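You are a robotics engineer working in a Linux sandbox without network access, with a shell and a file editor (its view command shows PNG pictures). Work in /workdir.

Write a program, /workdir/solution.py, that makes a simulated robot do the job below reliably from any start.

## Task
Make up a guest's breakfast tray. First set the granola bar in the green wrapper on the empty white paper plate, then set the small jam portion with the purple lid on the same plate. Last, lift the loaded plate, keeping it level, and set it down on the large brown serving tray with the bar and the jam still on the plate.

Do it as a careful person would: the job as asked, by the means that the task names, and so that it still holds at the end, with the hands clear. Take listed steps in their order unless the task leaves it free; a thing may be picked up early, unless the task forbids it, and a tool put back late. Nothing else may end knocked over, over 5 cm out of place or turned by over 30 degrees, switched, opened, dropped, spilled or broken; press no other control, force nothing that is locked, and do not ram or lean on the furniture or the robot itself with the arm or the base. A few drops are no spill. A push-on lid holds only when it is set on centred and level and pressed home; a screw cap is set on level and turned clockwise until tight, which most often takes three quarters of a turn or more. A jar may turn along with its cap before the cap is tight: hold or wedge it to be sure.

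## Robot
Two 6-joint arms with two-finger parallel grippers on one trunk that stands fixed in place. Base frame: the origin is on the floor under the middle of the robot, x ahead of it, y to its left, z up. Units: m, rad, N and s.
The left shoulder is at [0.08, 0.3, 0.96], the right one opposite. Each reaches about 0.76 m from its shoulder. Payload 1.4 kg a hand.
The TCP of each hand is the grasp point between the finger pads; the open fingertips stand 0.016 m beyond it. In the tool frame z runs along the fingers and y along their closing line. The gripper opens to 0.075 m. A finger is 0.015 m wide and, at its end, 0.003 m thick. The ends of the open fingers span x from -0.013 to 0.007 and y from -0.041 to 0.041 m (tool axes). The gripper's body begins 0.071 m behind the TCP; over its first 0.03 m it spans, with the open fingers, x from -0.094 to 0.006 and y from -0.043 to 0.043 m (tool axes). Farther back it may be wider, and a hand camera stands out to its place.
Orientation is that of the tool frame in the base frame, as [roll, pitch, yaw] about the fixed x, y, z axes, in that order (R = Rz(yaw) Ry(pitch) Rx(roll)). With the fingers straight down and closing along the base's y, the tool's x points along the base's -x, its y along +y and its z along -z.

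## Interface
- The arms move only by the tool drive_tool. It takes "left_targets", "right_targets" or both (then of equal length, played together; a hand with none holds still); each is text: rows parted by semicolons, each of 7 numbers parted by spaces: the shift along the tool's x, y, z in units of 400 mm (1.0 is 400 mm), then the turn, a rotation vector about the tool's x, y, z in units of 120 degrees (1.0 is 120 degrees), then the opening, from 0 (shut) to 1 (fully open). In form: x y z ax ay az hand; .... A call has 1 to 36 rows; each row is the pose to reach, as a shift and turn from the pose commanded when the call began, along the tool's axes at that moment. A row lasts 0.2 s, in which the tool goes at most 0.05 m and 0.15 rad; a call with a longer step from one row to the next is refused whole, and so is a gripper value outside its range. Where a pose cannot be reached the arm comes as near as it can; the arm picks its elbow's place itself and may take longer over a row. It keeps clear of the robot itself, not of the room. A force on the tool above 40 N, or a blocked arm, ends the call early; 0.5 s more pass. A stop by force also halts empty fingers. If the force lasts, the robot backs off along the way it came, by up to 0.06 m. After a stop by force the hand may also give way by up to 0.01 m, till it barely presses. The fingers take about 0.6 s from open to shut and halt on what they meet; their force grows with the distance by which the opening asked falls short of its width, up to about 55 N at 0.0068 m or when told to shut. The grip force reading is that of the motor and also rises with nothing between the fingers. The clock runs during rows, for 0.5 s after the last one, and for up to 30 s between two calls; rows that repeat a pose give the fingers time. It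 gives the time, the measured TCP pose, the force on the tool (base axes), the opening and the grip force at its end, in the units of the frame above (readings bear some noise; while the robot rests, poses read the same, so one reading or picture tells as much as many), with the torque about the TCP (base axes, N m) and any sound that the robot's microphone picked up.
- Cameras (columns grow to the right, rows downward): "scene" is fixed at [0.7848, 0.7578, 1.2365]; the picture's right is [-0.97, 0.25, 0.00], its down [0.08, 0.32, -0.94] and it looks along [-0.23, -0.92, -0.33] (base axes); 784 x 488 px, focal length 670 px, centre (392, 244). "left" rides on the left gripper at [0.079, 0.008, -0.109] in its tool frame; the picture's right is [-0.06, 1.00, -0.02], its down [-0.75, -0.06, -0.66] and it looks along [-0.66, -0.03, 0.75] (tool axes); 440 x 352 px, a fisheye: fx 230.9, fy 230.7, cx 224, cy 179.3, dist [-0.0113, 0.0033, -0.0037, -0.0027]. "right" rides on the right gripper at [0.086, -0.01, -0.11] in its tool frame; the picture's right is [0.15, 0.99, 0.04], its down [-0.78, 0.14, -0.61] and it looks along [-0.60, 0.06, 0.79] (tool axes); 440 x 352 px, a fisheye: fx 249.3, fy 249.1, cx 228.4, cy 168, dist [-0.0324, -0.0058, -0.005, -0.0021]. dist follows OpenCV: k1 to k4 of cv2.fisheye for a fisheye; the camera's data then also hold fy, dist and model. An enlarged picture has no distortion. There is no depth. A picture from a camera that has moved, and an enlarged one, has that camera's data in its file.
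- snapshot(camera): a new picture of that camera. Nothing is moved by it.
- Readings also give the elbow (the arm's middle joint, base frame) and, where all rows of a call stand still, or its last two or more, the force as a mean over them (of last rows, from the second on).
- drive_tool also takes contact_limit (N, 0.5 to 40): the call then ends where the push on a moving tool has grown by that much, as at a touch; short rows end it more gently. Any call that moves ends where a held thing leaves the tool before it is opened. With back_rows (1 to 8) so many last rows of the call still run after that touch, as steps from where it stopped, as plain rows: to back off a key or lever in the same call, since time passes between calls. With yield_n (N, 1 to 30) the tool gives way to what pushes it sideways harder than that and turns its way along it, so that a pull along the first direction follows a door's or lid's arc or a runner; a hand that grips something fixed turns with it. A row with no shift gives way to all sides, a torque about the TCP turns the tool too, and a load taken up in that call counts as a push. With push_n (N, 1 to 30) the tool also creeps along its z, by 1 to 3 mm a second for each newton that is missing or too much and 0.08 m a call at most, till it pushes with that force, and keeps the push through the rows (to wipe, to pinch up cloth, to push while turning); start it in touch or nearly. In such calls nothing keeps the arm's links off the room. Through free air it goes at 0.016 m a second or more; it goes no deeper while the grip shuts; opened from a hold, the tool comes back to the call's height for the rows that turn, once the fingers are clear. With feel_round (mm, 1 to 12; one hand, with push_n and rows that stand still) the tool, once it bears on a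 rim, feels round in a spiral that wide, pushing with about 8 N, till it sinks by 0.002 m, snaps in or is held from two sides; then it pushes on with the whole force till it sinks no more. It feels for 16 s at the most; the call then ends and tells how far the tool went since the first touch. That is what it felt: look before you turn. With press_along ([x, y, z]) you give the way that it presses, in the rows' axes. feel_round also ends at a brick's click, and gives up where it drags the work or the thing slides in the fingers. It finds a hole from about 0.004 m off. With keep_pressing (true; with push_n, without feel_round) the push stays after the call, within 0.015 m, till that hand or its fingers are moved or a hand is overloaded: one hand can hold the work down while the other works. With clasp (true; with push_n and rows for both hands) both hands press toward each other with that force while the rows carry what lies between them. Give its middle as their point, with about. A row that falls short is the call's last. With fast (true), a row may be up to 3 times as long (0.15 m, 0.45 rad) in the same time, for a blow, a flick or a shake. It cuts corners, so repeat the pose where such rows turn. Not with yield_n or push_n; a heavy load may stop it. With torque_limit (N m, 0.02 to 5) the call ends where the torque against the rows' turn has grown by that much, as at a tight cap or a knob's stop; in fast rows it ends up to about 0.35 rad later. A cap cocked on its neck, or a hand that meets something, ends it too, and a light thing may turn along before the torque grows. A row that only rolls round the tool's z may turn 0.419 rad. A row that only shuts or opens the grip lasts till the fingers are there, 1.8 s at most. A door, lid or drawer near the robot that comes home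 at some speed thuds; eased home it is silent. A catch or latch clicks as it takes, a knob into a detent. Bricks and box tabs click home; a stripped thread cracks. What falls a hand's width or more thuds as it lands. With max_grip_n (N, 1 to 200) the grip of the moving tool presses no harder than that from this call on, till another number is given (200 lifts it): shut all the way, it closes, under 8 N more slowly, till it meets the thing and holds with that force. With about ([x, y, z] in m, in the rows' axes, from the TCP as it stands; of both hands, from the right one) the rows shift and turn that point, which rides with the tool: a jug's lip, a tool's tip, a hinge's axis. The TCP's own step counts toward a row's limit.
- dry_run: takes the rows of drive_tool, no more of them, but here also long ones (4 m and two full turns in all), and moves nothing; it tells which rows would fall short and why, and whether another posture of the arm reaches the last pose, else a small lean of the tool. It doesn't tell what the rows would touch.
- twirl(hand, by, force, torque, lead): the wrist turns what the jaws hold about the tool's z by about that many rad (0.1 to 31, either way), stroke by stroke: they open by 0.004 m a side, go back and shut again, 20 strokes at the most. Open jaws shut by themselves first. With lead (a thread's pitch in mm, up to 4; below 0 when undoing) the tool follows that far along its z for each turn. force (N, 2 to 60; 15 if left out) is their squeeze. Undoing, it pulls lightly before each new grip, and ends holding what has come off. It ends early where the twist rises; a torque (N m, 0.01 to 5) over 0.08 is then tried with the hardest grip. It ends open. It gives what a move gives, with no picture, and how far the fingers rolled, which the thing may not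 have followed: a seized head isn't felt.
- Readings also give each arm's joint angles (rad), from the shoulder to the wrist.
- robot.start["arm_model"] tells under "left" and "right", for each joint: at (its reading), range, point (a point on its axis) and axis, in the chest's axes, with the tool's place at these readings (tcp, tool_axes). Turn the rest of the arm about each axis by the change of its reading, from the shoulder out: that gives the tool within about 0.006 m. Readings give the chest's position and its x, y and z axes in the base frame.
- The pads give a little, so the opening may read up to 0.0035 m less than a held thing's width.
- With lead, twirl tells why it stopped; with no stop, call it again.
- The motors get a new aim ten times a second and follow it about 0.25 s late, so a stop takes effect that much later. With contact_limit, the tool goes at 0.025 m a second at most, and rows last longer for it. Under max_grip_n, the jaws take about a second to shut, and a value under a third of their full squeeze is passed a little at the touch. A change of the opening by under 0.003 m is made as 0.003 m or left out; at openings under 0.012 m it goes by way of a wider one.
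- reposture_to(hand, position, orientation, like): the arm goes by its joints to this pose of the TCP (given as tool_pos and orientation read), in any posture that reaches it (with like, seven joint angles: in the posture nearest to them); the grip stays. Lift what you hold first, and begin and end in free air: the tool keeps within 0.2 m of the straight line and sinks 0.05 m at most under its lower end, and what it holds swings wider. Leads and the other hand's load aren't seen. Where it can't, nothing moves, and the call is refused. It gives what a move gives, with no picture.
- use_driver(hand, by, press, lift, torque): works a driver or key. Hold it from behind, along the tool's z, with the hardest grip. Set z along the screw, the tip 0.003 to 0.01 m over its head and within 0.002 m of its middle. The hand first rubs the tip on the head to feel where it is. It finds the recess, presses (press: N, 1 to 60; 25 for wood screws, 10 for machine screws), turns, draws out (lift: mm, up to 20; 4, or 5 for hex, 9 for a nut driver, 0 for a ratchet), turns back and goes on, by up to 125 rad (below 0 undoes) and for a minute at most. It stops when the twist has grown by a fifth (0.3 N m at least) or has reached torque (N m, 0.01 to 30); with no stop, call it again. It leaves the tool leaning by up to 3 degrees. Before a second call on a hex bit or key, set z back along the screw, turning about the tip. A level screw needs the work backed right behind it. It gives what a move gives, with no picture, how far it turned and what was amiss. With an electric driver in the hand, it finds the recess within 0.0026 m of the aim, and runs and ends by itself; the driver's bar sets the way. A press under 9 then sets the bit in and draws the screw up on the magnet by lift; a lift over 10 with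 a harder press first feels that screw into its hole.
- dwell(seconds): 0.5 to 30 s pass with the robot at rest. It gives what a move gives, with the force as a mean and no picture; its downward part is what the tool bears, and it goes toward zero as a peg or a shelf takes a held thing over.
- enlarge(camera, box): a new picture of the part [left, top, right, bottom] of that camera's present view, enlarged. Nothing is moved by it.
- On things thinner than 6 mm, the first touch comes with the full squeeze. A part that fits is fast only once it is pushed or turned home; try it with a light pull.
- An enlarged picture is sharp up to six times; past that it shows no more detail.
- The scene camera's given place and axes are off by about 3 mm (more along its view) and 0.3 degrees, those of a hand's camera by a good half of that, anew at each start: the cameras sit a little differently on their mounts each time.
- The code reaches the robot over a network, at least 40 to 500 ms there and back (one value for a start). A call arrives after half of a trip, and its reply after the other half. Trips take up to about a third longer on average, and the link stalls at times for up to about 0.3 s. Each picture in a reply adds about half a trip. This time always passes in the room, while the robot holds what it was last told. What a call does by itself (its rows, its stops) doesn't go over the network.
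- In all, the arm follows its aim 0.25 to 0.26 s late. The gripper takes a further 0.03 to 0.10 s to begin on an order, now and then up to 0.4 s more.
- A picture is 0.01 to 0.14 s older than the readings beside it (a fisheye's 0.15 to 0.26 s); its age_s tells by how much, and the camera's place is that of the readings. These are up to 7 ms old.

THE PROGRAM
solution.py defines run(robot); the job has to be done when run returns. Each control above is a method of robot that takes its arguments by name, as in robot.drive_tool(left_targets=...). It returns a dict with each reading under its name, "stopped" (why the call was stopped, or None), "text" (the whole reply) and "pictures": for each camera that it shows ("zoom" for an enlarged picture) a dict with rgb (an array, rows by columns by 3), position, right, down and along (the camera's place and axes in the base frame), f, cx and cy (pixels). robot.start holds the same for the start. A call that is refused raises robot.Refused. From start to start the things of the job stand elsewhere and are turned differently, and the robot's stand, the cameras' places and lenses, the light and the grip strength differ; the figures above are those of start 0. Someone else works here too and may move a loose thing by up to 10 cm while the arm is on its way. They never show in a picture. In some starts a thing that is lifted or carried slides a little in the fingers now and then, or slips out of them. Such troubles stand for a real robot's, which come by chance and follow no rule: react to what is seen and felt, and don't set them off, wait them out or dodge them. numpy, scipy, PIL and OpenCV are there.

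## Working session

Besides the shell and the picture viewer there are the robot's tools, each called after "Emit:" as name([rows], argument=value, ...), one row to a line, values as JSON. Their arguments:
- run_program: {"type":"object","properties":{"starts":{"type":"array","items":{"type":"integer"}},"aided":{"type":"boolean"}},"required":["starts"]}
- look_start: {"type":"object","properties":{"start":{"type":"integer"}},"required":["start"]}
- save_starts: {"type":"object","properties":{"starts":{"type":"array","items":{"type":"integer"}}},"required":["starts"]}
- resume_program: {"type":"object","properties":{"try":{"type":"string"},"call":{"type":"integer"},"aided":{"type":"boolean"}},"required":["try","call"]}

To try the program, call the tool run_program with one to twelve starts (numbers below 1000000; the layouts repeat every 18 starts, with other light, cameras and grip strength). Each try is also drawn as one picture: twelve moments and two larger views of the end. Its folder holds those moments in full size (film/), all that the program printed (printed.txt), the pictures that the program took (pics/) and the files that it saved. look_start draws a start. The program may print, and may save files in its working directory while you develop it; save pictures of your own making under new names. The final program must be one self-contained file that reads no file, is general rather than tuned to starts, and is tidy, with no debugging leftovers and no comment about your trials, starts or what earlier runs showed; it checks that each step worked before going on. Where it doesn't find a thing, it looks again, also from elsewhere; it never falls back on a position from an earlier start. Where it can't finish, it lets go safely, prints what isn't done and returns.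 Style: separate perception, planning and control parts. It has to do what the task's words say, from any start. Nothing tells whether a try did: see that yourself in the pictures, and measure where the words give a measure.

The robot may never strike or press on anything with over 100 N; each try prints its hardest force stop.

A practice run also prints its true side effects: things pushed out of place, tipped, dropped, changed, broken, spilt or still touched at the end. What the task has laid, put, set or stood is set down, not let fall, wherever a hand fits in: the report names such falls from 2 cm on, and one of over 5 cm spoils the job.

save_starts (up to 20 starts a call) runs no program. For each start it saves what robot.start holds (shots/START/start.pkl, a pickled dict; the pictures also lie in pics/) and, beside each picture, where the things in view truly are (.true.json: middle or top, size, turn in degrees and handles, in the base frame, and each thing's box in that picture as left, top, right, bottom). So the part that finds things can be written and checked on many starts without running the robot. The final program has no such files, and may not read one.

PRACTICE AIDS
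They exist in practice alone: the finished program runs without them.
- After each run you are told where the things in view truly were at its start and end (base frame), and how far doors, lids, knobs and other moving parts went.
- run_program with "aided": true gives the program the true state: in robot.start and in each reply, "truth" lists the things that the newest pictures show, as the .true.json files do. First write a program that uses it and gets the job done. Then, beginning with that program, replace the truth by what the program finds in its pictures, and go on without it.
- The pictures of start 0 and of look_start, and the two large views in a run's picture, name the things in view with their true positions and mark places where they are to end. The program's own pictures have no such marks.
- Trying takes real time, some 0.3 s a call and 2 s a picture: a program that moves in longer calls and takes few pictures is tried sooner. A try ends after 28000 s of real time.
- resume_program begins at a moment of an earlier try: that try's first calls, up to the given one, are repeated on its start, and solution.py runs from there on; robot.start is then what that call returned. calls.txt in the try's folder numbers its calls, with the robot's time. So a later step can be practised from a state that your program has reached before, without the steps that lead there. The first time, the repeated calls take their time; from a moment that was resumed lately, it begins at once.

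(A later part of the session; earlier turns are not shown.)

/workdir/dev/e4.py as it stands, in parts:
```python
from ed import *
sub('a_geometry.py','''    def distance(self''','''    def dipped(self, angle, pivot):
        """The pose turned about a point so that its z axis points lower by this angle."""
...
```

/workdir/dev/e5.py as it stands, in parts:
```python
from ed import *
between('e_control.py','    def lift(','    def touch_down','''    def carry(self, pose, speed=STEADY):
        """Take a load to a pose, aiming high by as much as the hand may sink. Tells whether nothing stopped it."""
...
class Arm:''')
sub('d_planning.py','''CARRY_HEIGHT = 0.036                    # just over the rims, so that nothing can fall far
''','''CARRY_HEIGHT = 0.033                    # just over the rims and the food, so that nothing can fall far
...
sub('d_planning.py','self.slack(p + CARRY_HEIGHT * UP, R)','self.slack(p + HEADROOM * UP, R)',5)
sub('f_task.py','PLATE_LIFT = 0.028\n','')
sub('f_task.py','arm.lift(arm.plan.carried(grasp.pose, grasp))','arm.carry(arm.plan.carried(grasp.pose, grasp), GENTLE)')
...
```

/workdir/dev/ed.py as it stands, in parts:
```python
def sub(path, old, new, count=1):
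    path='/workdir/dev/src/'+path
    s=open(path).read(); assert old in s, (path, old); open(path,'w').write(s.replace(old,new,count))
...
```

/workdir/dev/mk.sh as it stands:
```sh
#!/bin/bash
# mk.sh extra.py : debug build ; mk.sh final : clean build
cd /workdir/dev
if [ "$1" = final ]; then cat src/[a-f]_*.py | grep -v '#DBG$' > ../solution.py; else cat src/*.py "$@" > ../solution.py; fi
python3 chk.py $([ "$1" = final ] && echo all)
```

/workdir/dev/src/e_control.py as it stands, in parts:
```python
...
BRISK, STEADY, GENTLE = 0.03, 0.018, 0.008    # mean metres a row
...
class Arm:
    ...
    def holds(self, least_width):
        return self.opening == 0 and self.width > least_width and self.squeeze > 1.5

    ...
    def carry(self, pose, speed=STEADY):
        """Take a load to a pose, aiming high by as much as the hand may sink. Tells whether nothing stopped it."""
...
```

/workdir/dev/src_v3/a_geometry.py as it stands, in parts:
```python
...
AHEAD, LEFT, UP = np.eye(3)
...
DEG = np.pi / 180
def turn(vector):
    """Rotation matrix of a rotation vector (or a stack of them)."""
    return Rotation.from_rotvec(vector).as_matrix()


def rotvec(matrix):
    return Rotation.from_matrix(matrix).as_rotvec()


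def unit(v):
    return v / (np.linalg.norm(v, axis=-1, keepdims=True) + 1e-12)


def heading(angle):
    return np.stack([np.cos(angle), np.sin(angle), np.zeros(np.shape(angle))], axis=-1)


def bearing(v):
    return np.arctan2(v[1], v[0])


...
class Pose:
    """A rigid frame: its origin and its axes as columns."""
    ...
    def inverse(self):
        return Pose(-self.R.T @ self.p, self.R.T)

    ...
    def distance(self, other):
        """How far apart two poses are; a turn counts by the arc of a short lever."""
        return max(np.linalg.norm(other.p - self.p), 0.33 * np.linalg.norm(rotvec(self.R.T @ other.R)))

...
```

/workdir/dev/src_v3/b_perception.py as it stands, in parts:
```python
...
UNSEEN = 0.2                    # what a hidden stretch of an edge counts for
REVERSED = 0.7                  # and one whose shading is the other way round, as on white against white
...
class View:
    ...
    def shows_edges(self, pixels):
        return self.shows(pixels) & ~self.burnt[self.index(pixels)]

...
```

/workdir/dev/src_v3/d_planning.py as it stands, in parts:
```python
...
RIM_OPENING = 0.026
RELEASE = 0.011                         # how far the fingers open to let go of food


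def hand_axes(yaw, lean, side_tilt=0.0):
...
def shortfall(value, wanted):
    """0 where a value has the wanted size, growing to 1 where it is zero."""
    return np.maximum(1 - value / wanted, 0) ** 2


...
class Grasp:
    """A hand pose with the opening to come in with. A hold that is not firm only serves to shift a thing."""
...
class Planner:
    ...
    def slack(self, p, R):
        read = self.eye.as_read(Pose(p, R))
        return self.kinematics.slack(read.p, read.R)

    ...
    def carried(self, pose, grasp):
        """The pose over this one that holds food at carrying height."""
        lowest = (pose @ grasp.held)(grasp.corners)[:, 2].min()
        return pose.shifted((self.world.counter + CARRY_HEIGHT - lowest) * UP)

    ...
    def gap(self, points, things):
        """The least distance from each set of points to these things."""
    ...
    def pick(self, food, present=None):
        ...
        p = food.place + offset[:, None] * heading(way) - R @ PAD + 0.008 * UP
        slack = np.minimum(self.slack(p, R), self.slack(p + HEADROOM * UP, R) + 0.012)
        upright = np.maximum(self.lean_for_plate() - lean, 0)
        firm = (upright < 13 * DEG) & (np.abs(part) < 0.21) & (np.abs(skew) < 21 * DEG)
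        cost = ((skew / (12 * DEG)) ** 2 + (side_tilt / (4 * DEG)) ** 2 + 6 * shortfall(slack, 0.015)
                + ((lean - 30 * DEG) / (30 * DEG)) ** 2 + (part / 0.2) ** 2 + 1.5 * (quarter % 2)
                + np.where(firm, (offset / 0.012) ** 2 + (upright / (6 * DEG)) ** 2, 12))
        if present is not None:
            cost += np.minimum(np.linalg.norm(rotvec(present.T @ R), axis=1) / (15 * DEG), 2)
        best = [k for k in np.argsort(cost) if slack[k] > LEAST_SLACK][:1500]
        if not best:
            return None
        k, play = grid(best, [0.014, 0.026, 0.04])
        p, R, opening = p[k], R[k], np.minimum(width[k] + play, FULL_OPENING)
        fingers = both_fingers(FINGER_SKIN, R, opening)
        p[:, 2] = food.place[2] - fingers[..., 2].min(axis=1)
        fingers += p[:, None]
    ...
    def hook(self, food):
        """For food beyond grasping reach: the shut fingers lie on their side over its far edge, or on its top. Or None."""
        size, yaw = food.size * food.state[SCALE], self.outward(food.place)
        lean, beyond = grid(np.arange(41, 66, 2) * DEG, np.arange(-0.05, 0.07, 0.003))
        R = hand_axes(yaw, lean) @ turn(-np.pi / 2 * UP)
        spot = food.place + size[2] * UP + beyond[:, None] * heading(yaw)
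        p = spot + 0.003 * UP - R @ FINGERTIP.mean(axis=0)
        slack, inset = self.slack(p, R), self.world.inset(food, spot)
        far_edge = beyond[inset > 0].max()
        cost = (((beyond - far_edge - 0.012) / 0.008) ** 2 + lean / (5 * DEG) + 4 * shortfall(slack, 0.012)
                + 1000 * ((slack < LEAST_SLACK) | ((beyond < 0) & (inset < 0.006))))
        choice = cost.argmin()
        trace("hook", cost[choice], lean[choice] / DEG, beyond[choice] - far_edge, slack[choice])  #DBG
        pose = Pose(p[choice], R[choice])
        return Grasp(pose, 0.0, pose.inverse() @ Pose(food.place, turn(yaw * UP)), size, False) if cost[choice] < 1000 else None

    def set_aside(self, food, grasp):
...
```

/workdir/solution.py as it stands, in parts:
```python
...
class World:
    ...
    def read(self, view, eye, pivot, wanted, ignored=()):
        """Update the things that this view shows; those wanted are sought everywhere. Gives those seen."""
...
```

```bash
cd /workdir/dev && ./mk.sh final; cd ..; wc -l solution.py; awk 'length>120{print FILENAME":"FNR": "length": "$0}' solution.py; grep -n -E "trace\(|closeup|record\(|DBG|truth|open\(|pickle|imwrite|start [0-9]" solution.py; cat dev/chk.py; python3 -m pyflakes solution.py 2>&1 | head
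```

```text
UNUSED run
1458 solution.py
solution.py:313: 121:     return np.where(view.shows_edges(ring), np.maximum(due, REVERSED * (polarity > 0) * reversed_), UNSEEN).mean(axis=-1)
solution.py:870: 125:         squared = Pose(food.place + offset[k] * (heading(way[k]) - heading(way[k] + skew[k])), turn((way[k] + skew[k]) * UP))
solution.py:874: 123:         """For food beyond grasping reach: the shut fingers lie on their side over its far edge, or on its top. Or None."""
solution.py:886: 128:         return Grasp(pose, 0.0, pose.inverse() @ Pose(food.place, turn(yaw * UP)), size, False) if cost[choice] < 1000 else None
solution.py:905: 127:                 + ((1 - part) * swing / (15 * DEG)) ** 2 + 20 * shortfall(room, 0.025) + 20 * shortfall(self.slack(p, R), 0.01)
solution.py:943: 126:         cost = ((overhang / 0.006) ** 2 + (tip / (5 * DEG)) ** 2 + (swing / (40 * DEG)) ** 2 + (dx ** 2 + dy ** 2) / 0.04 ** 2
solution.py:949: 124:             cost += np.minimum(span(p - present.p) / 0.02, 1) + np.linalg.norm(rotvec(present.R.T @ R), axis=1) / (20 * DEG)
solution.py:966: 123:         near = np.min([self.gap((p - back * inward)[:, None] + fingers, [world.tray]) for back in (0, 0.02, 0.04)], axis=0)
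solution.py:993: 141:                 + 30 * shortfall(room, 0.035) + np.minimum(2 * shortfall(inside, 0.01), 2) + 1000 * ((slack < LEAST_SLACK) | (room < 0.005)))
solution.py:995: 124:             cost += np.minimum(span(p - present.p) / 0.02, 1) + np.linalg.norm(rotvec(present.R.T @ R), axis=1) / (40 * DEG)
solution.py:1038: 122:         pulls = np.arange(0, 0.15, 0.0005)[:, None] * heading(bearing(self.kinematics.base - pose(self.kinematics.wrist)))
solution.py:1324: 126:         if abs(arm.width - width) < 0.012 and arm.carry(arm.plan.carried(grasp.pose, grasp), GENTLE) and arm.holds(width / 2):
solution.py:1407: 121:         The hand sinks as they shut, but so that the lower finger meets the rim first: the upper one would tip the plate.
import dis,builtins,types,sys,re
src=open('/workdir/solution.py').read(); code=compile(src,'s','exec'); g={}; exec(code,g)
used=set();attrs=set()
def walk(c):
    for i in dis.get_instructions(c):
        if i.opname=='LOAD_GLOBAL' and i.argval not in g and not hasattr(builtins,i.argval): print('UNDEFINED',i.argval,c.co_name)
    for k in c.co_consts:
        if isinstance(k,types.CodeType): walk(k)
walk(code)
if len(sys.argv)>1:
    for n in sorted(set(g)|set(re.findall(r'def (\w+)',src))|set(re.findall(r'self\.(\w+)',src))):
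        if not n.startswith('__') and len(re.findall(r'\b'+n+r'\b',src))<2: print('UNUSED',n)
python3.13: No module named pyflakes
```

```bash
cd /workdir/dev && python3 - <<'EOF'
from ed import *
sub('a_geometry.py','''def unit(v):''','''def angle_between(axes, others):
    return np.linalg.norm(rotvec(axes.T @ others), axis=-1)


def unit(v):''')
sub('a_geometry.py','0.33 * np.linalg.norm(rotvec(self.R.T @ other.R)))','0.33 * angle_between(self.R, other.R))')
sub('b_perception.py','''    return np.where(view.shows_edges(ring), np.maximum(due, REVERSED * (polarity > 0) * reversed_), UNSEEN).mean(axis=-1)
''','''    along_edge = np.maximum(due, REVERSED * (polarity > 0) * reversed_)
    return np.where(view.shows_edges(ring), along_edge, UNSEEN).mean(axis=-1)
''')
P='d_planning.py'
sub(P,'np.linalg.norm(rotvec(present.T @ R), axis=1)','angle_between(present, R)',5)
sub(P,'np.linalg.norm(rotvec(present.R.T @ R), axis=1)','angle_between(present.R, R)',5)
sub(P,'''        squared = Pose(food.place + offset[k] * (heading(way[k]) - heading(way[k] + skew[k])), turn((way[k] + skew[k]) * UP))
''','''        yaw = way[k] + skew[k]
        squared = Pose(food.place + offset[k] * (heading(way[k]) - heading(yaw)), turn(yaw * UP))
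''')
sub(P,'''"""For food beyond grasping reach: the shut fingers lie on their side over its far edge, or on its top. Or None."""''',
'''"""For food too far off to grasp: the shut fingers on their side, over its far edge or on its top. Or None."""''')
sub(P,'''        pose = Pose(p[choice], R[choice])
        return Grasp(pose, 0.0, pose.inverse() @ Pose(food.place, turn(yaw * UP)), size, False) if cost[choice] < 1000 else None
''','''        if cost[choice] >= 1000:
            return None
        pose = Pose(p[choice], R[choice])
        return Grasp(pose, 0.0, pose.inverse() @ Pose(food.place, turn(yaw * UP)), size, False)
''')
sub(P,'''                + ((1 - part) * swing / (15 * DEG)) ** 2 + 20 * shortfall(room, 0.025) + 20 * shortfall(self.slack(p, R), 0.01)
''','''                + ((1 - part) * swing / (15 * DEG)) ** 2
                + 20 * shortfall(room, 0.025) + 20 * shortfall(self.slack(p, R), 0.01)
''')
sub(P,'''        cost = ((overhang / 0.006) ** 2 + (tip / (5 * DEG)) ** 2 + (swing / (40 * DEG)) ** 2 + (dx ** 2 + dy ** 2) / 0.04 ** 2
                + 5 * shortfall(slack, 0.015) + 20 * shortfall(near, 0.01) + 6 * shortfall(lens, 0.014)
                + 1000 * (lens < 0.002))
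''','''        cost = ((overhang / 0.006) ** 2 + (tip / (5 * DEG)) ** 2 + (swing / (40 * DEG)) ** 2
                + (dx ** 2 + dy ** 2) / 0.04 ** 2 + 5 * shortfall(slack, 0.015) + 20 * shortfall(near, 0.01)
                + 6 * shortfall(lens, 0.014) + 1000 * (lens < 0.002))
''')
sub(P,'''        near = np.min([self.gap((p - back * inward)[:, None] + fingers, [world.tray]) for back in (0, 0.02, 0.04)], axis=0)
''','''        way_in = np.concatenate([(p - back * inward)[:, None] + fingers for back in (0, 0.02, 0.04)], axis=1)
        near = self.gap(way_in, [world.tray])
''')
sub(P,'''np.minimum(2 * shortfall(inside, 0.01), 2) + 1000 * ((slack''','''np.minimum(2 * shortfall(inside, 0.01), 2)
                + 1000 * ((slack''')
s=open('src/'+P).read()
s=s.replace('+ 1000 *','+ BARRED *').replace('< 1000','< BARRED').replace('>= 1000','>= BARRED').replace('> 1000','>= BARRED')
s=s.replace('''RELEASE = 0.011                         # how far the fingers open to let go of food
''','''RELEASE = 0.011                         # how far the fingers open to let go of food
BARRED = 1000                           # the cost from which a pose is ruled out
''')
open('src/'+P,'w').write(s)
sub('e_control.py','''        pulls = np.arange(0, 0.15, 0.0005)[:, None] * heading(bearing(self.kinematics.base - pose(self.kinematics.wrist)))
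''','''        inward = heading(bearing(self.kinematics.base - pose(self.kinematics.wrist)))
        pulls = np.arange(0, 0.15, 0.0005)[:, None] * inward
''')
sub('f_task.py','''        if abs(arm.width - width) < 0.012 and arm.carry(arm.plan.carried(grasp.pose, grasp), GENTLE) and arm.holds(width / 2):
''','''        gripped = abs(arm.width - width) < 0.012
        if gripped and arm.carry(arm.plan.carried(grasp.pose, grasp), GENTLE) and arm.holds(width / 2):
''')
sub('f_task.py','''The hand sinks as they shut, but so that the lower finger meets the rim first: the upper one would tip the plate.''',
'''The hand sinks as they shut, but the lower finger meets the rim first: the upper one would tip the plate.''')
EOF
./mk.sh final; cd ..; awk 'length>120{print FILENAME":"FNR": "length": "$0}' solution.py; grep -n "1000\|BARRED" solution.py; grep -n -B3 -A3 "^# =====" solution.py | grep -v "=====" | head -60; grep -n -B4 "^@dataclass(eq" solution.py
```

```text
UNUSED run
741:BARRED = 1000                           # the cost from which a pose is ruled out
871:                 + 10 * play + BARRED * ((own < 0.003) | (lens < 0.003)))
873:        if total[choice] >= BARRED:
890:                + BARRED * ((slack < LEAST_SLACK) | ((beyond < 0) & (inset < 0.006))))
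892:        if cost[choice] >= BARRED:
916:                + BARRED * (spot[:, 0] < min(start.p[0], world.plate.place[0]) - 0.001))
955:                + 6 * shortfall(lens, 0.014) + BARRED * (lens < 0.002))
961:        return Pose(p[choice], R[choice]) if cost[choice] < BARRED else None
980:                + 8 * shortfall(near, 0.012) + 8 * shortfall(food, 0.008) + BARRED * (slack < LEAST_SLACK))
984:        return (Pose(p[choice], R[choice]), inward[choice]) if cost[choice] < BARRED else None
1005:                + BARRED * ((slack < LEAST_SLACK) | (room < 0.005)))
1009:        return Pose(p[choice], R[choice]) if cost[choice] < BARRED else None
12-from scipy.optimize import least_squares
13-from scipy.spatial.transform import Rotation
14-
16-# Geometry
18-
19-AHEAD, LEFT, UP = np.eye(3)
20-FINGERS_DOWN = np.diag([-1.0, 1.0, -1.0])
--
146-    return [(corners + LEFT * width / 2) * [1, side, 1] for side in (1, -1)]
147-
148-
150-# Perception
152-
153-PLATE_RADIUS, PLATE_WELL, PLATE_HEIGHT, PLATE_FLOOR = 0.1075, 0.074, 0.017, 0.006
154-TRAY_SIZE, TRAY_WALL, TRAY_FLOOR = np.array([0.4, 0.3, 0.018]), 0.014, 0.008
--
718-        pinch.state = sighting.state
719-        return hand.inverse() @ pinch.pose @ in_pinch if traced > max(CLEAR * shown, 0.36) else held
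720-
722-# Planning
724-
725-PAD = np.array([0.0005, 0.0, 0.009])    # where the fingertips meet a low thing, in tool axes
726-CARRY_HEIGHT = 0.033                    # just over the rims and the food, so that nothing can fall far
--
1009-        return Pose(p[choice], R[choice]) if cost[choice] < BARRED else None
1010-
1011-
1013-# Control
1015-
1016-BRISK, STEADY, GENTLE = 0.03, 0.018, 0.008    # mean metres a row
1017-FOOD_GRIP, PLATE_GRIP = 5.0, 7.0              # newtons; a hard pinch would flick a plate that slides
--
1147-        return level - goal.p[2]
1148-
1149-
1151-# The job
1153-
1154-ATTEMPTS = 16           # at handling a thing, in the whole job
1155-LOOKS = 7               # on one approach
402-        patches.append(PatchMatch(view, (hull - 1.5) / 4 + [window[1].start, window[0].start]))
403-    return [patch for patch in patches if patch.used.mean() > 0.4]
404-
405-
406:@dataclass(eq=False)
```

```bash
cd /workdir/dev && echo >> src/c_world.py && ./mk.sh final && cd .. && sed -n 715,726p solution.py && python3 -c "import solution" && echo ok && cp solution.py dev/final_v1.py
```

```text
UNUSED run
        reader = Reader(view, Eye("hand", [0.2 * DEG, 0.2 * DEG, 0.001]), hand.p, self.counter)
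        doubt = np.array([0.004, 0.004, 0.003, 9 * DEG, 0, 2 * DEG, 2 * DEG])
        sighting, _, shown, traced = reader.trace_dish(pinch, pinch.state, doubt, 8000)
        pinch.state = sighting.state
        return hand.inverse() @ pinch.pose @ in_pinch if traced > max(CLEAR * shown, 0.36) else held


# ======================================================================================
# Planning
# ======================================================================================

PAD = np.array([0.0005, 0.0, 0.009])    # where the fingertips meet a low thing, in tool axes
ok
```

Emit:
run_program(starts=[200,201,202,203,204,205,206,207,208,209,210,211])

```text
start 200: the program ran to its end; ended at 183 s after 129 calls; force stops 0; side effects: none; picture: runs/054_start200/film.png
truly, at the start (base frame, m): granola bar middle [0.642, 0.194, 0.868], turned 125.0 degrees; paper plate middle [0.635, -0.051, 0.869], turned 11.0 degrees; jam portion middle [0.672, 0.099, 0.867], turned -32.0 degrees; serving tray middle [0.739, -0.441, 0.869], turned -92.0 degrees
truly, at the end (base frame, m): granola bar middle [0.757, -0.427, 0.882], turned 96.0 degrees; paper plate middle [0.732, -0.439, 0.877], turned -48.0 degrees; jam portion middle [0.701, -0.416, 0.881], turned -68.0 degrees; serving tray middle [0.739, -0.441, 0.869], turned -92.0 degrees
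truly, parts that move: crockery cupboard door turns from 0 (shut) to 100 (open) degrees: 0 at the start, 0 to 0 on the way, 0 at the end; upper cutlery drawer slides from 0 (shut) to 420 (open) mm: 0 at the start, 0 to 0 on the way, 0 at the end
Done: the plate stands on the tray with the granola bar and the jam on it.

start 201: the program ran to its end; ended at 157 s after 105 calls; force stops 0; side effects: none; picture: runs/054_start201/film.png
truly, at the start (base frame, m): granola bar middle [0.631, 0.41, 0.877], turned 173.0 degrees; paper plate middle [0.595, 0.055, 0.878], turned 12.0 degrees; jam portion middle [0.621, 0.313, 0.877], turned -135.0 degrees; serving tray middle [0.638, -0.36, 0.878], turned 94.0 degrees; upper cutlery drawer middle [0.72, -0.456, 0.659], slid to 0.0 (shut 0.0, open 0.42)
truly, at the end (base frame, m): granola bar middle [0.627, -0.362, 0.891], turned 103.0 degrees; paper plate middle [0.655, -0.356, 0.886], turned -43.0 degrees; jam portion middle [0.686, -0.35, 0.89], turned -175.0 degrees; serving tray middle [0.638, -0.36, 0.878], turned 94.0 degrees
truly, parts that move: upper cutlery drawer slides from 0 (shut) to 420 (open) mm: 0 at the start, 0 to 0 on the way, 0 at the end; crockery cupboard door turns from 0 (shut) to 100 (open) degrees: 16.4 at the start, 16.4 to 16.4 on the way, 16.4 at the end
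Done: the plate stands on the tray with the granola bar and the jam on it.

start 202: the program ran to its end; ended at 164 s after 107 calls; force stops 0; side effects: none; picture: runs/054_start202/film.png
truly, at the start (base frame, m): granola bar middle [0.668, 0.303, 0.878], turned -13.0 degrees; paper plate middle [0.589, 0.036, 0.878], turned -13.0 degrees; jam portion middle [0.661, 0.185, 0.877], turned -47.0 degrees; serving tray middle [0.734, -0.331, 0.879], turned 79.0 degrees; upper cutlery drawer middle [0.713, -0.497, 0.66], slid to 0.0 (shut 0.0, open 0.42); crockery cupboard door middle [0.558, 0.23, 0.486], turned to 0.0 degrees (shut 0.0, open 100.0); plastic cup middle [0.834, 0.386, 0.913], turned 88.0 degrees
truly, at the end (base frame, m): granola bar middle [0.722, -0.324, 0.891], turned -34.0 degrees; paper plate middle [0.735, -0.318, 0.886], turned -31.0 degrees; jam portion middle [0.747, -0.284, 0.89], turned -91.0 degrees; serving tray middle [0.734, -0.331, 0.879], turned 79.0 degrees; plastic cup middle [0.834, 0.386, 0.913], turned 88.0 degrees
truly, parts that move: upper cutlery drawer slides from 0 (shut) to 420 (open) mm: 0 at the start, 0 to 0 on the way, 0 at the end; crockery cupboard door turns from 0 (shut) to 100 (open) degrees: 0 at the start, 0 to 0 on the way, 0 at the end
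Done: the plate stands on the tray with the granola bar and the jam on it.

start 203: the program ran to its end; ended at 177 s after 118 calls; force stops 0; side effects: none; picture: runs/054_start203/film.png
truly, at the start (base frame, m): granola bar middle [0.661, 0.325, 0.866], turned 39.0 degrees; paper plate middle [0.596, -0.014, 0.866], turned -13.0 degrees; jam portion middle [0.75, 0.144, 0.865], turned 117.0 degrees; serving tray middle [0.635, -0.419, 0.867], turned 12.0 degrees
truly, at the end (base frame, m): granola bar middle [0.637, -0.4, 0.879], turned -46.0 degrees; paper plate middle [0.619, -0.418, 0.874], turned -29.0 degrees; jam portion middle [0.593, -0.438, 0.879], turned 60.0 degrees; serving tray middle [0.634, -0.419, 0.867], turned 12.0 degrees; plastic cup middle [0.882, 0.336, 0.902], turned 52.0 degrees
truly, parts that move: crockery cupboard door turns from 0 (shut) to 100 (open) degrees: 16.6 at the start, 16.6 to 16.6 on the way, 16.6 at the end; upper cutlery drawer slides from 0 (shut) to 420 (open) mm: 0 at the start, 0 to 0 on the way, 0 at the end
Done: the plate stands on the tray with the granola bar and the jam on it.

start 204: the program ran to its end; ended at 167 s after 100 calls; force stops 0; side effects: none; picture: runs/054_start204/film.png
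truly, at the start (base frame, m): granola bar middle [0.543, 0.289, 0.869], turned 173.0 degrees; paper plate middle [0.553, 0.086, 0.87], turned -5.0 degrees; jam portion middle [0.664, 0.33, 0.868], turned -116.0 degrees; serving tray middle [0.68, -0.353, 0.87], turned 14.0 degrees; upper cutlery drawer middle [0.713, -0.412, 0.651], slid to 0.0 (shut 0.0, open 0.42)
truly, at the end (base frame, m): granola bar middle [0.671, -0.364, 0.883], turned 132.0 degrees; paper plate middle [0.687, -0.349, 0.878], turned -27.0 degrees; jam portion middle [0.717, -0.329, 0.882], turned -154.0 degrees; serving tray middle [0.68, -0.353, 0.87], turned 14.0 degrees
truly, parts that move: upper cutlery drawer slides from 0 (shut) to 420 (open) mm: 0 at the start, 0 to 0 on the way, 0 at the end; crockery cupboard door turns from 0 (shut) to 100 (open) degrees: 0 at the start, 0 to 0 on the way, 0 at the end
Done: the plate stands on the tray with the granola bar and the jam on it.

start 205: the program ran to its end; ended at 151 s after 104 calls; force stops 0; side effects: none; picture: runs/054_start205/film.png
truly, at the start (base frame, m): granola bar middle [0.59, 0.297, 0.867], turned 114.0 degrees; paper plate middle [0.625, 0.01, 0.868], turned 100.0 degrees; jam portion middle [0.633, 0.18, 0.866], turned -114.0 degrees; serving tray middle [0.73, -0.358, 0.868], turned 90.0 degrees; upper cutlery drawer middle [0.72, -0.507, 0.649], slid to 0.0 (shut 0.0, open 0.42)
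truly, at the end (base frame, m): granola bar middle [0.712, -0.363, 0.881], turned 96.0 degrees; paper plate middle [0.735, -0.358, 0.876], turned 47.0 degrees; jam portion middle [0.773, -0.34, 0.88], turned 172.0 degrees; serving tray middle [0.729, -0.358, 0.868], turned 90.0 degrees; plastic cup middle [0.819, 0.412, 0.904], turned 28.0 degrees
truly, parts that move: upper cutlery drawer slides from 0 (shut) to 420 (open) mm: 0 at the start, 0 to 0 on the way, 0 at the end; crockery cupboard door turns from 0 (shut) to 100 (open) degrees: 14.7 at the start, 14.7 to 14.7 on the way, 14.7 at the end
Done: the plate stands on the tray with the granola bar and the jam on it.

start 206: the program ran to its end; ended at 183 s after 110 calls; force stops 0; side effects: none; picture: runs/054_start206/film.png
truly, at the start (base frame, m): granola bar middle [0.515, 0.358, 0.875], turned -109.0 degrees; paper plate middle [0.578, 0.138, 0.876], turned -171.0 degrees; jam portion middle [0.585, 0.383, 0.875], turned -1.0 degrees; serving tray middle [0.727, -0.167, 0.876], turned -174.0 degrees; upper cutlery drawer middle [0.67, -0.387, 0.658], slid to 0.0837 (shut 0.0, open 0.42); plastic fork middle [0.709, -0.239, 0.627], turned -83.0 degrees; plastic fork middle [0.735, -0.237, 0.627], turned -83.0 degrees; plastic fork tray middle [0.735, -0.236, 0.633], turned -84.0 degrees; plastic fork middle [0.727, -0.399, 0.627], turned -83.0 degrees; plastic fork middle [0.693, -0.081, 0.627], turned -83.0 degrees
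truly, at the end (base frame, m): granola bar middle [0.725, -0.19, 0.889], turned 138.0 degrees; paper plate middle [0.734, -0.172, 0.884], turned 175.0 degrees; jam portion middle [0.79, -0.161, 0.888], turned -165.0 degrees; serving tray middle [0.727, -0.167, 0.876], turned -174.0 degrees; plastic cup middle [0.794, 0.512, 0.911], turned 37.0 degrees
truly, parts that move: upper cutlery drawer slides from 0 (shut) to 420 (open) mm: 83.7 at the start, 83.7 to 83.7 on the way, 83.7 at the end; crockery cupboard door turns from 0 (shut) to 100 (open) degrees: 0 at the start, 0 to 0 on the way, 0 at the end
Done: the plate stands on the tray with the granola bar and the jam on it.

start 207: the program ran to its end; ended at 149 s after 101 calls; force stops 0; side effects: none; picture: runs/054_start207/film.png
truly, at the start (base frame, m): granola bar middle [0.678, 0.293, 0.866], turned -61.0 degrees; paper plate middle [0.548, 0.037, 0.866], turned 9.0 degrees; jam portion middle [0.554, 0.334, 0.865], turned 75.0 degrees; serving tray middle [0.616, -0.345, 0.867], turned -66.0 degrees; upper cutlery drawer middle [0.644, -0.497, 0.648], slid to 0.0 (shut 0.0, open 0.42)
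truly, at the end (base frame, m): granola bar middle [0.59, -0.355, 0.879], turned -79.0 degrees; paper plate middle [0.613, -0.341, 0.874], turned -35.0 degrees; jam portion middle [0.646, -0.344, 0.878], turned -33.0 degrees; serving tray middle [0.616, -0.345, 0.867], turned -67.0 degrees; plastic cup middle [0.775, 0.467, 0.902], turned 31.0 degrees; upper cutlery drawer middle [0.644, -0.497, 0.648], slid to 0.0 (shut 0.0, open 0.42)
truly, parts that move: upper cutlery drawer slides from 0 (shut) to 420 (open) mm: 0 at the start, 0 to 0 on the way, 0 at the end; crockery cupboard door turns from 0 (shut) to 100 (open) degrees: 0 at the start, 0 to 0 on the way, 0 at the end
Done: the plate stands on the tray with the granola bar and the jam on it.

start 208: the program ran to its end; ended at 151 s after 102 calls; force stops 0; side effects: none; picture: runs/054_start208/film.png
truly, at the start (base frame, m): granola bar middle [0.523, 0.32, 0.869], turned 95.0 degrees; paper plate middle [0.532, 0.009, 0.87], turned 1.0 degrees; jam portion middle [0.524, 0.189, 0.868], turned -114.0 degrees; serving tray middle [0.692, -0.327, 0.87], turned 78.0 degrees; upper cutlery drawer middle [0.671, -0.501, 0.652], slid to 0.0 (shut 0.0, open 0.42)
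truly, at the end (base frame, m): granola bar middle [0.664, -0.332, 0.883], turned -93.0 degrees; paper plate middle [0.694, -0.331, 0.878], turned -69.0 degrees; jam portion middle [0.721, -0.335, 0.882], turned 161.0 degrees; serving tray middle [0.692, -0.327, 0.87], turned 78.0 degrees; plastic cup middle [0.762, 0.443, 0.906], turned 40.0 degrees
truly, parts that move: upper cutlery drawer slides from 0 (shut) to 420 (open) mm: 0 at the start, 0 to 0 on the way, 0 at the end; crockery cupboard door turns from 0 (shut) to 100 (open) degrees: 0 at the start, 0 to 0 on the way, 0 at the end
Done: the plate stands on the tray with the granola bar and the jam on it.

start 209: the program ran to its end; ended at 145 s after 103 calls; force stops 0; side effects: none; picture: runs/054_start209/film.png
truly, at the start (base frame, m): granola bar middle [0.653, 0.269, 0.883], turned 35.0 degrees; paper plate middle [0.597, -0.031, 0.883], turned 172.0 degrees; jam portion middle [0.581, 0.127, 0.881], turned -84.0 degrees; serving tray middle [0.699, -0.378, 0.884], turned -79.0 degrees; upper cutlery drawer middle [0.698, -0.538, 0.665], slid to 0.0 (shut 0.0, open 0.42); crockery cupboard door middle [0.562, 0.192, 0.49], turned to 0.0 degrees (shut 0.0, open 100.0)
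truly, at the end (base frame, m): granola bar middle [0.729, -0.365, 0.896], turned -60.0 degrees; paper plate middle [0.705, -0.383, 0.891], turned 130.0 degrees; jam portion middle [0.671, -0.378, 0.895], turned -130.0 degrees; serving tray middle [0.699, -0.378, 0.884], turned -79.0 degrees; plastic cup middle [0.892, 0.356, 0.92], turned 71.0 degrees
truly, parts that move: upper cutlery drawer slides from 0 (shut) to 420 (open) mm: 0 at the start, 0 to 0 on the way, 0 at the end; crockery cupboard door turns from 0 (shut) to 100 (open) degrees: 0 at the start, 0 to 0 on the way, 0 at the end
Done: the plate stands on the tray with the granola bar and the jam on it.

start 210: the program ran to its end; ended at 180 s after 100 calls; force stops 0; side effects: none; picture: runs/054_start210/film.png
truly, at the start (base frame, m): granola bar middle [0.62, 0.213, 0.88], turned 31.0 degrees; paper plate middle [0.54, -0.074, 0.881], turned -19.0 degrees; jam portion middle [0.598, 0.079, 0.879], turned -147.0 degrees; serving tray middle [0.578, -0.497, 0.881], turned -92.0 degrees; upper cutlery drawer middle [0.601, -0.593, 0.662], slid to 0.0 (shut 0.0, open 0.42); crockery cupboard door middle [0.523, 0.146, 0.488], turned to 0.0 degrees (shut 0.0, open 100.0)
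truly, at the end (base frame, m): granola bar middle [0.621, -0.502, 0.894], turned -103.0 degrees; paper plate middle [0.59, -0.496, 0.889], turned -82.0 degrees; jam portion middle [0.563, -0.484, 0.892], turned -175.0 degrees; serving tray middle [0.578, -0.497, 0.881], turned -92.0 degrees; plastic cup middle [0.859, 0.333, 0.915], turned 71.0 degrees; upper cutlery drawer middle [0.601, -0.593, 0.662], slid to 0.0 (shut 0.0, open 0.42)
truly, parts that move: upper cutlery drawer slides from 0 (shut) to 420 (open) mm: 0 at the start, 0 to 0 on the way, 0 at the end; crockery cupboard door turns from 0 (shut) to 100 (open) degrees: 0 at the start, 0 to 0 on the way, 0 at the end
Done: the plate stands on the tray with the granola bar and the jam on it.

start 211: the program ran to its end; ended at 159 s after 95 calls; force stops 0; side effects: none; picture: runs/054_start211/film.png
truly, at the start (base frame, m): granola bar middle [0.68, 0.302, 0.882], turned 128.0 degrees; paper plate middle [0.584, 0.091, 0.882], turned 10.0 degrees; jam portion middle [0.558, 0.26, 0.881], turned -14.0 degrees; serving tray middle [0.701, -0.235, 0.883], turned 94.0 degrees; crockery cupboard door middle [0.445, 0.267, 0.49], turned to 16.9 degrees (shut 0.0, open 100.0); upper cutlery drawer middle [0.75, -0.424, 0.664], slid to 0.0 (shut 0.0, open 0.42)
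truly, at the end (base frame, m): granola bar middle [0.729, -0.217, 0.895], turned 104.0 degrees; paper plate middle [0.703, -0.225, 0.89], turned -39.0 degrees; jam portion middle [0.672, -0.235, 0.894], turned -146.0 degrees; serving tray middle [0.701, -0.235, 0.883], turned 94.0 degrees; plastic cup middle [0.83, 0.461, 0.918], turned 56.0 degrees
truly, parts that move: crockery cupboard door turns from 0 (shut) to 100 (open) degrees: 16.9 at the start, 16.9 to 16.9 on the way, 16.9 at the end; upper cutlery drawer slides from 0 (shut) to 420 (open) mm: 0 at the start, 0 to 0 on the way, 0 at the end
Done: the plate stands on the tray with the granola bar and the jam on it.
```

View /workdir/runs/054_start206/film.png

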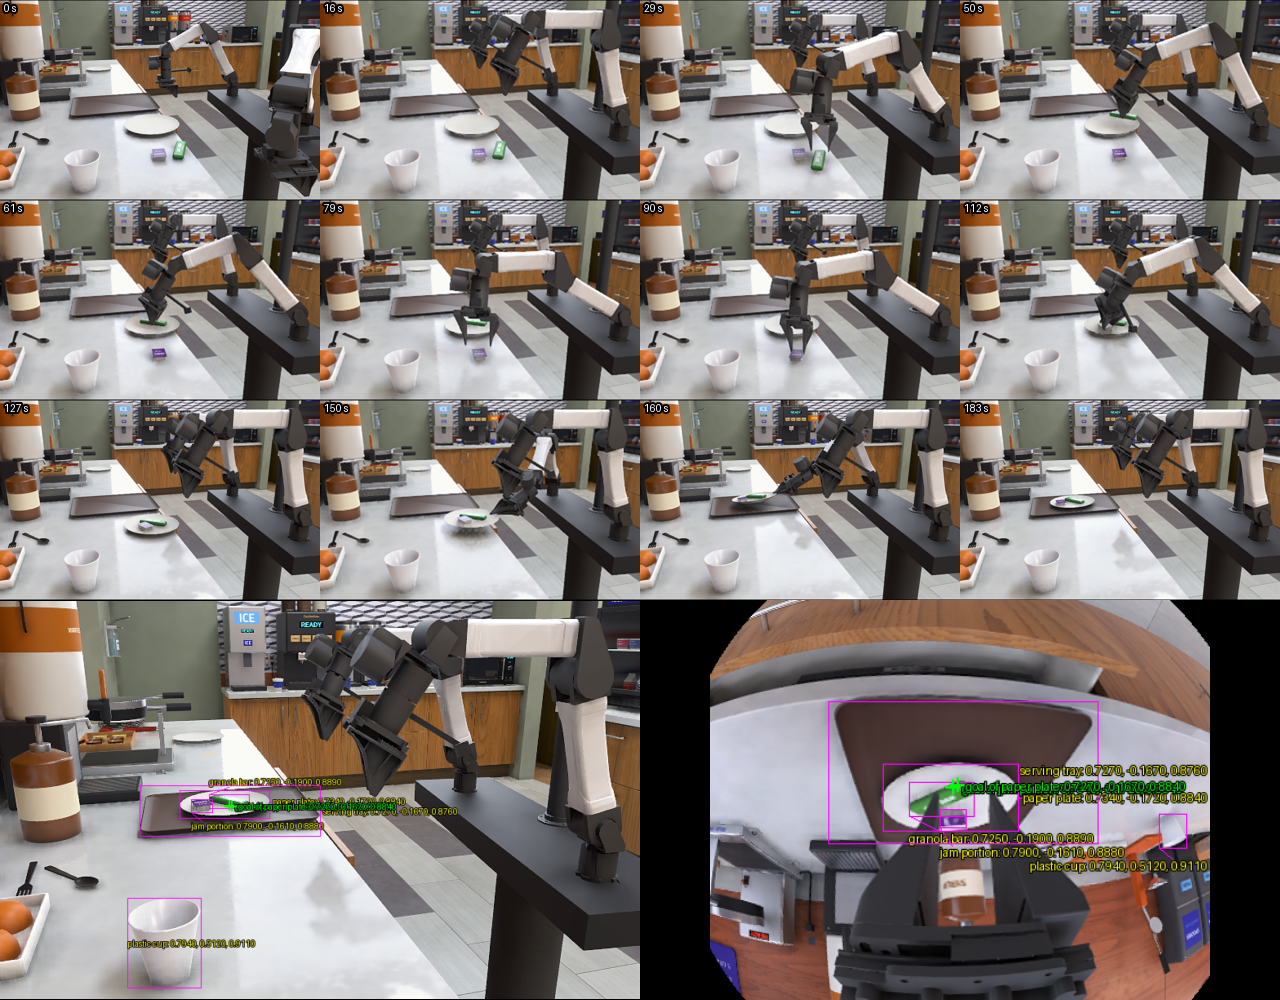

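```bash
cd /workdir/runs && ls 054_start200 054_start200/film; head -30 054_start200/calls.txt; grep -L xxx 054_*/calls.txt | xargs grep -h -v -E "drive_tool$|snapshot$" | head -20
```

```text
054_start200:
calls.txt
film
film.png
pics
printed.txt
solution.py

054_start200/film:
00_0s.png
01_14s.png
02_25s.png
03_42s.png
04_55s.png
05_76s.png
06_90s.png
07_108s.png
08_121s.png
09_144s.png
10_158s.png
11_183s.png
1 0.1 s snapshot
2 8.5 s drive_tool
3 10.9 s drive_tool
4 11.0 s snapshot
5 14.2 s drive_tool
6 14.3 s snapshot
7 16.8 s drive_tool
8 17.5 s drive_tool
9 17.6 s snapshot
10 18.9 s drive_tool
11 19.7 s drive_tool
12 20.5 s drive_tool
13 21.3 s drive_tool
14 22.1 s drive_tool
15 25.4 s drive_tool
16 27.4 s drive_tool
17 30.5 s drive_tool
18 30.6 s snapshot
19 32.6 s drive_tool
20 34.0 s drive_tool
21 35.0 s drive_tool
22 36.0 s drive_tool
23 37.6 s drive_tool
24 38.4 s drive_tool
25 39.3 s drive_tool
26 40.1 s drive_tool
27 40.9 s drive_tool
28 41.7 s drive_tool
29 42.5 s drive_tool
30 43.3 s drive_tool
```

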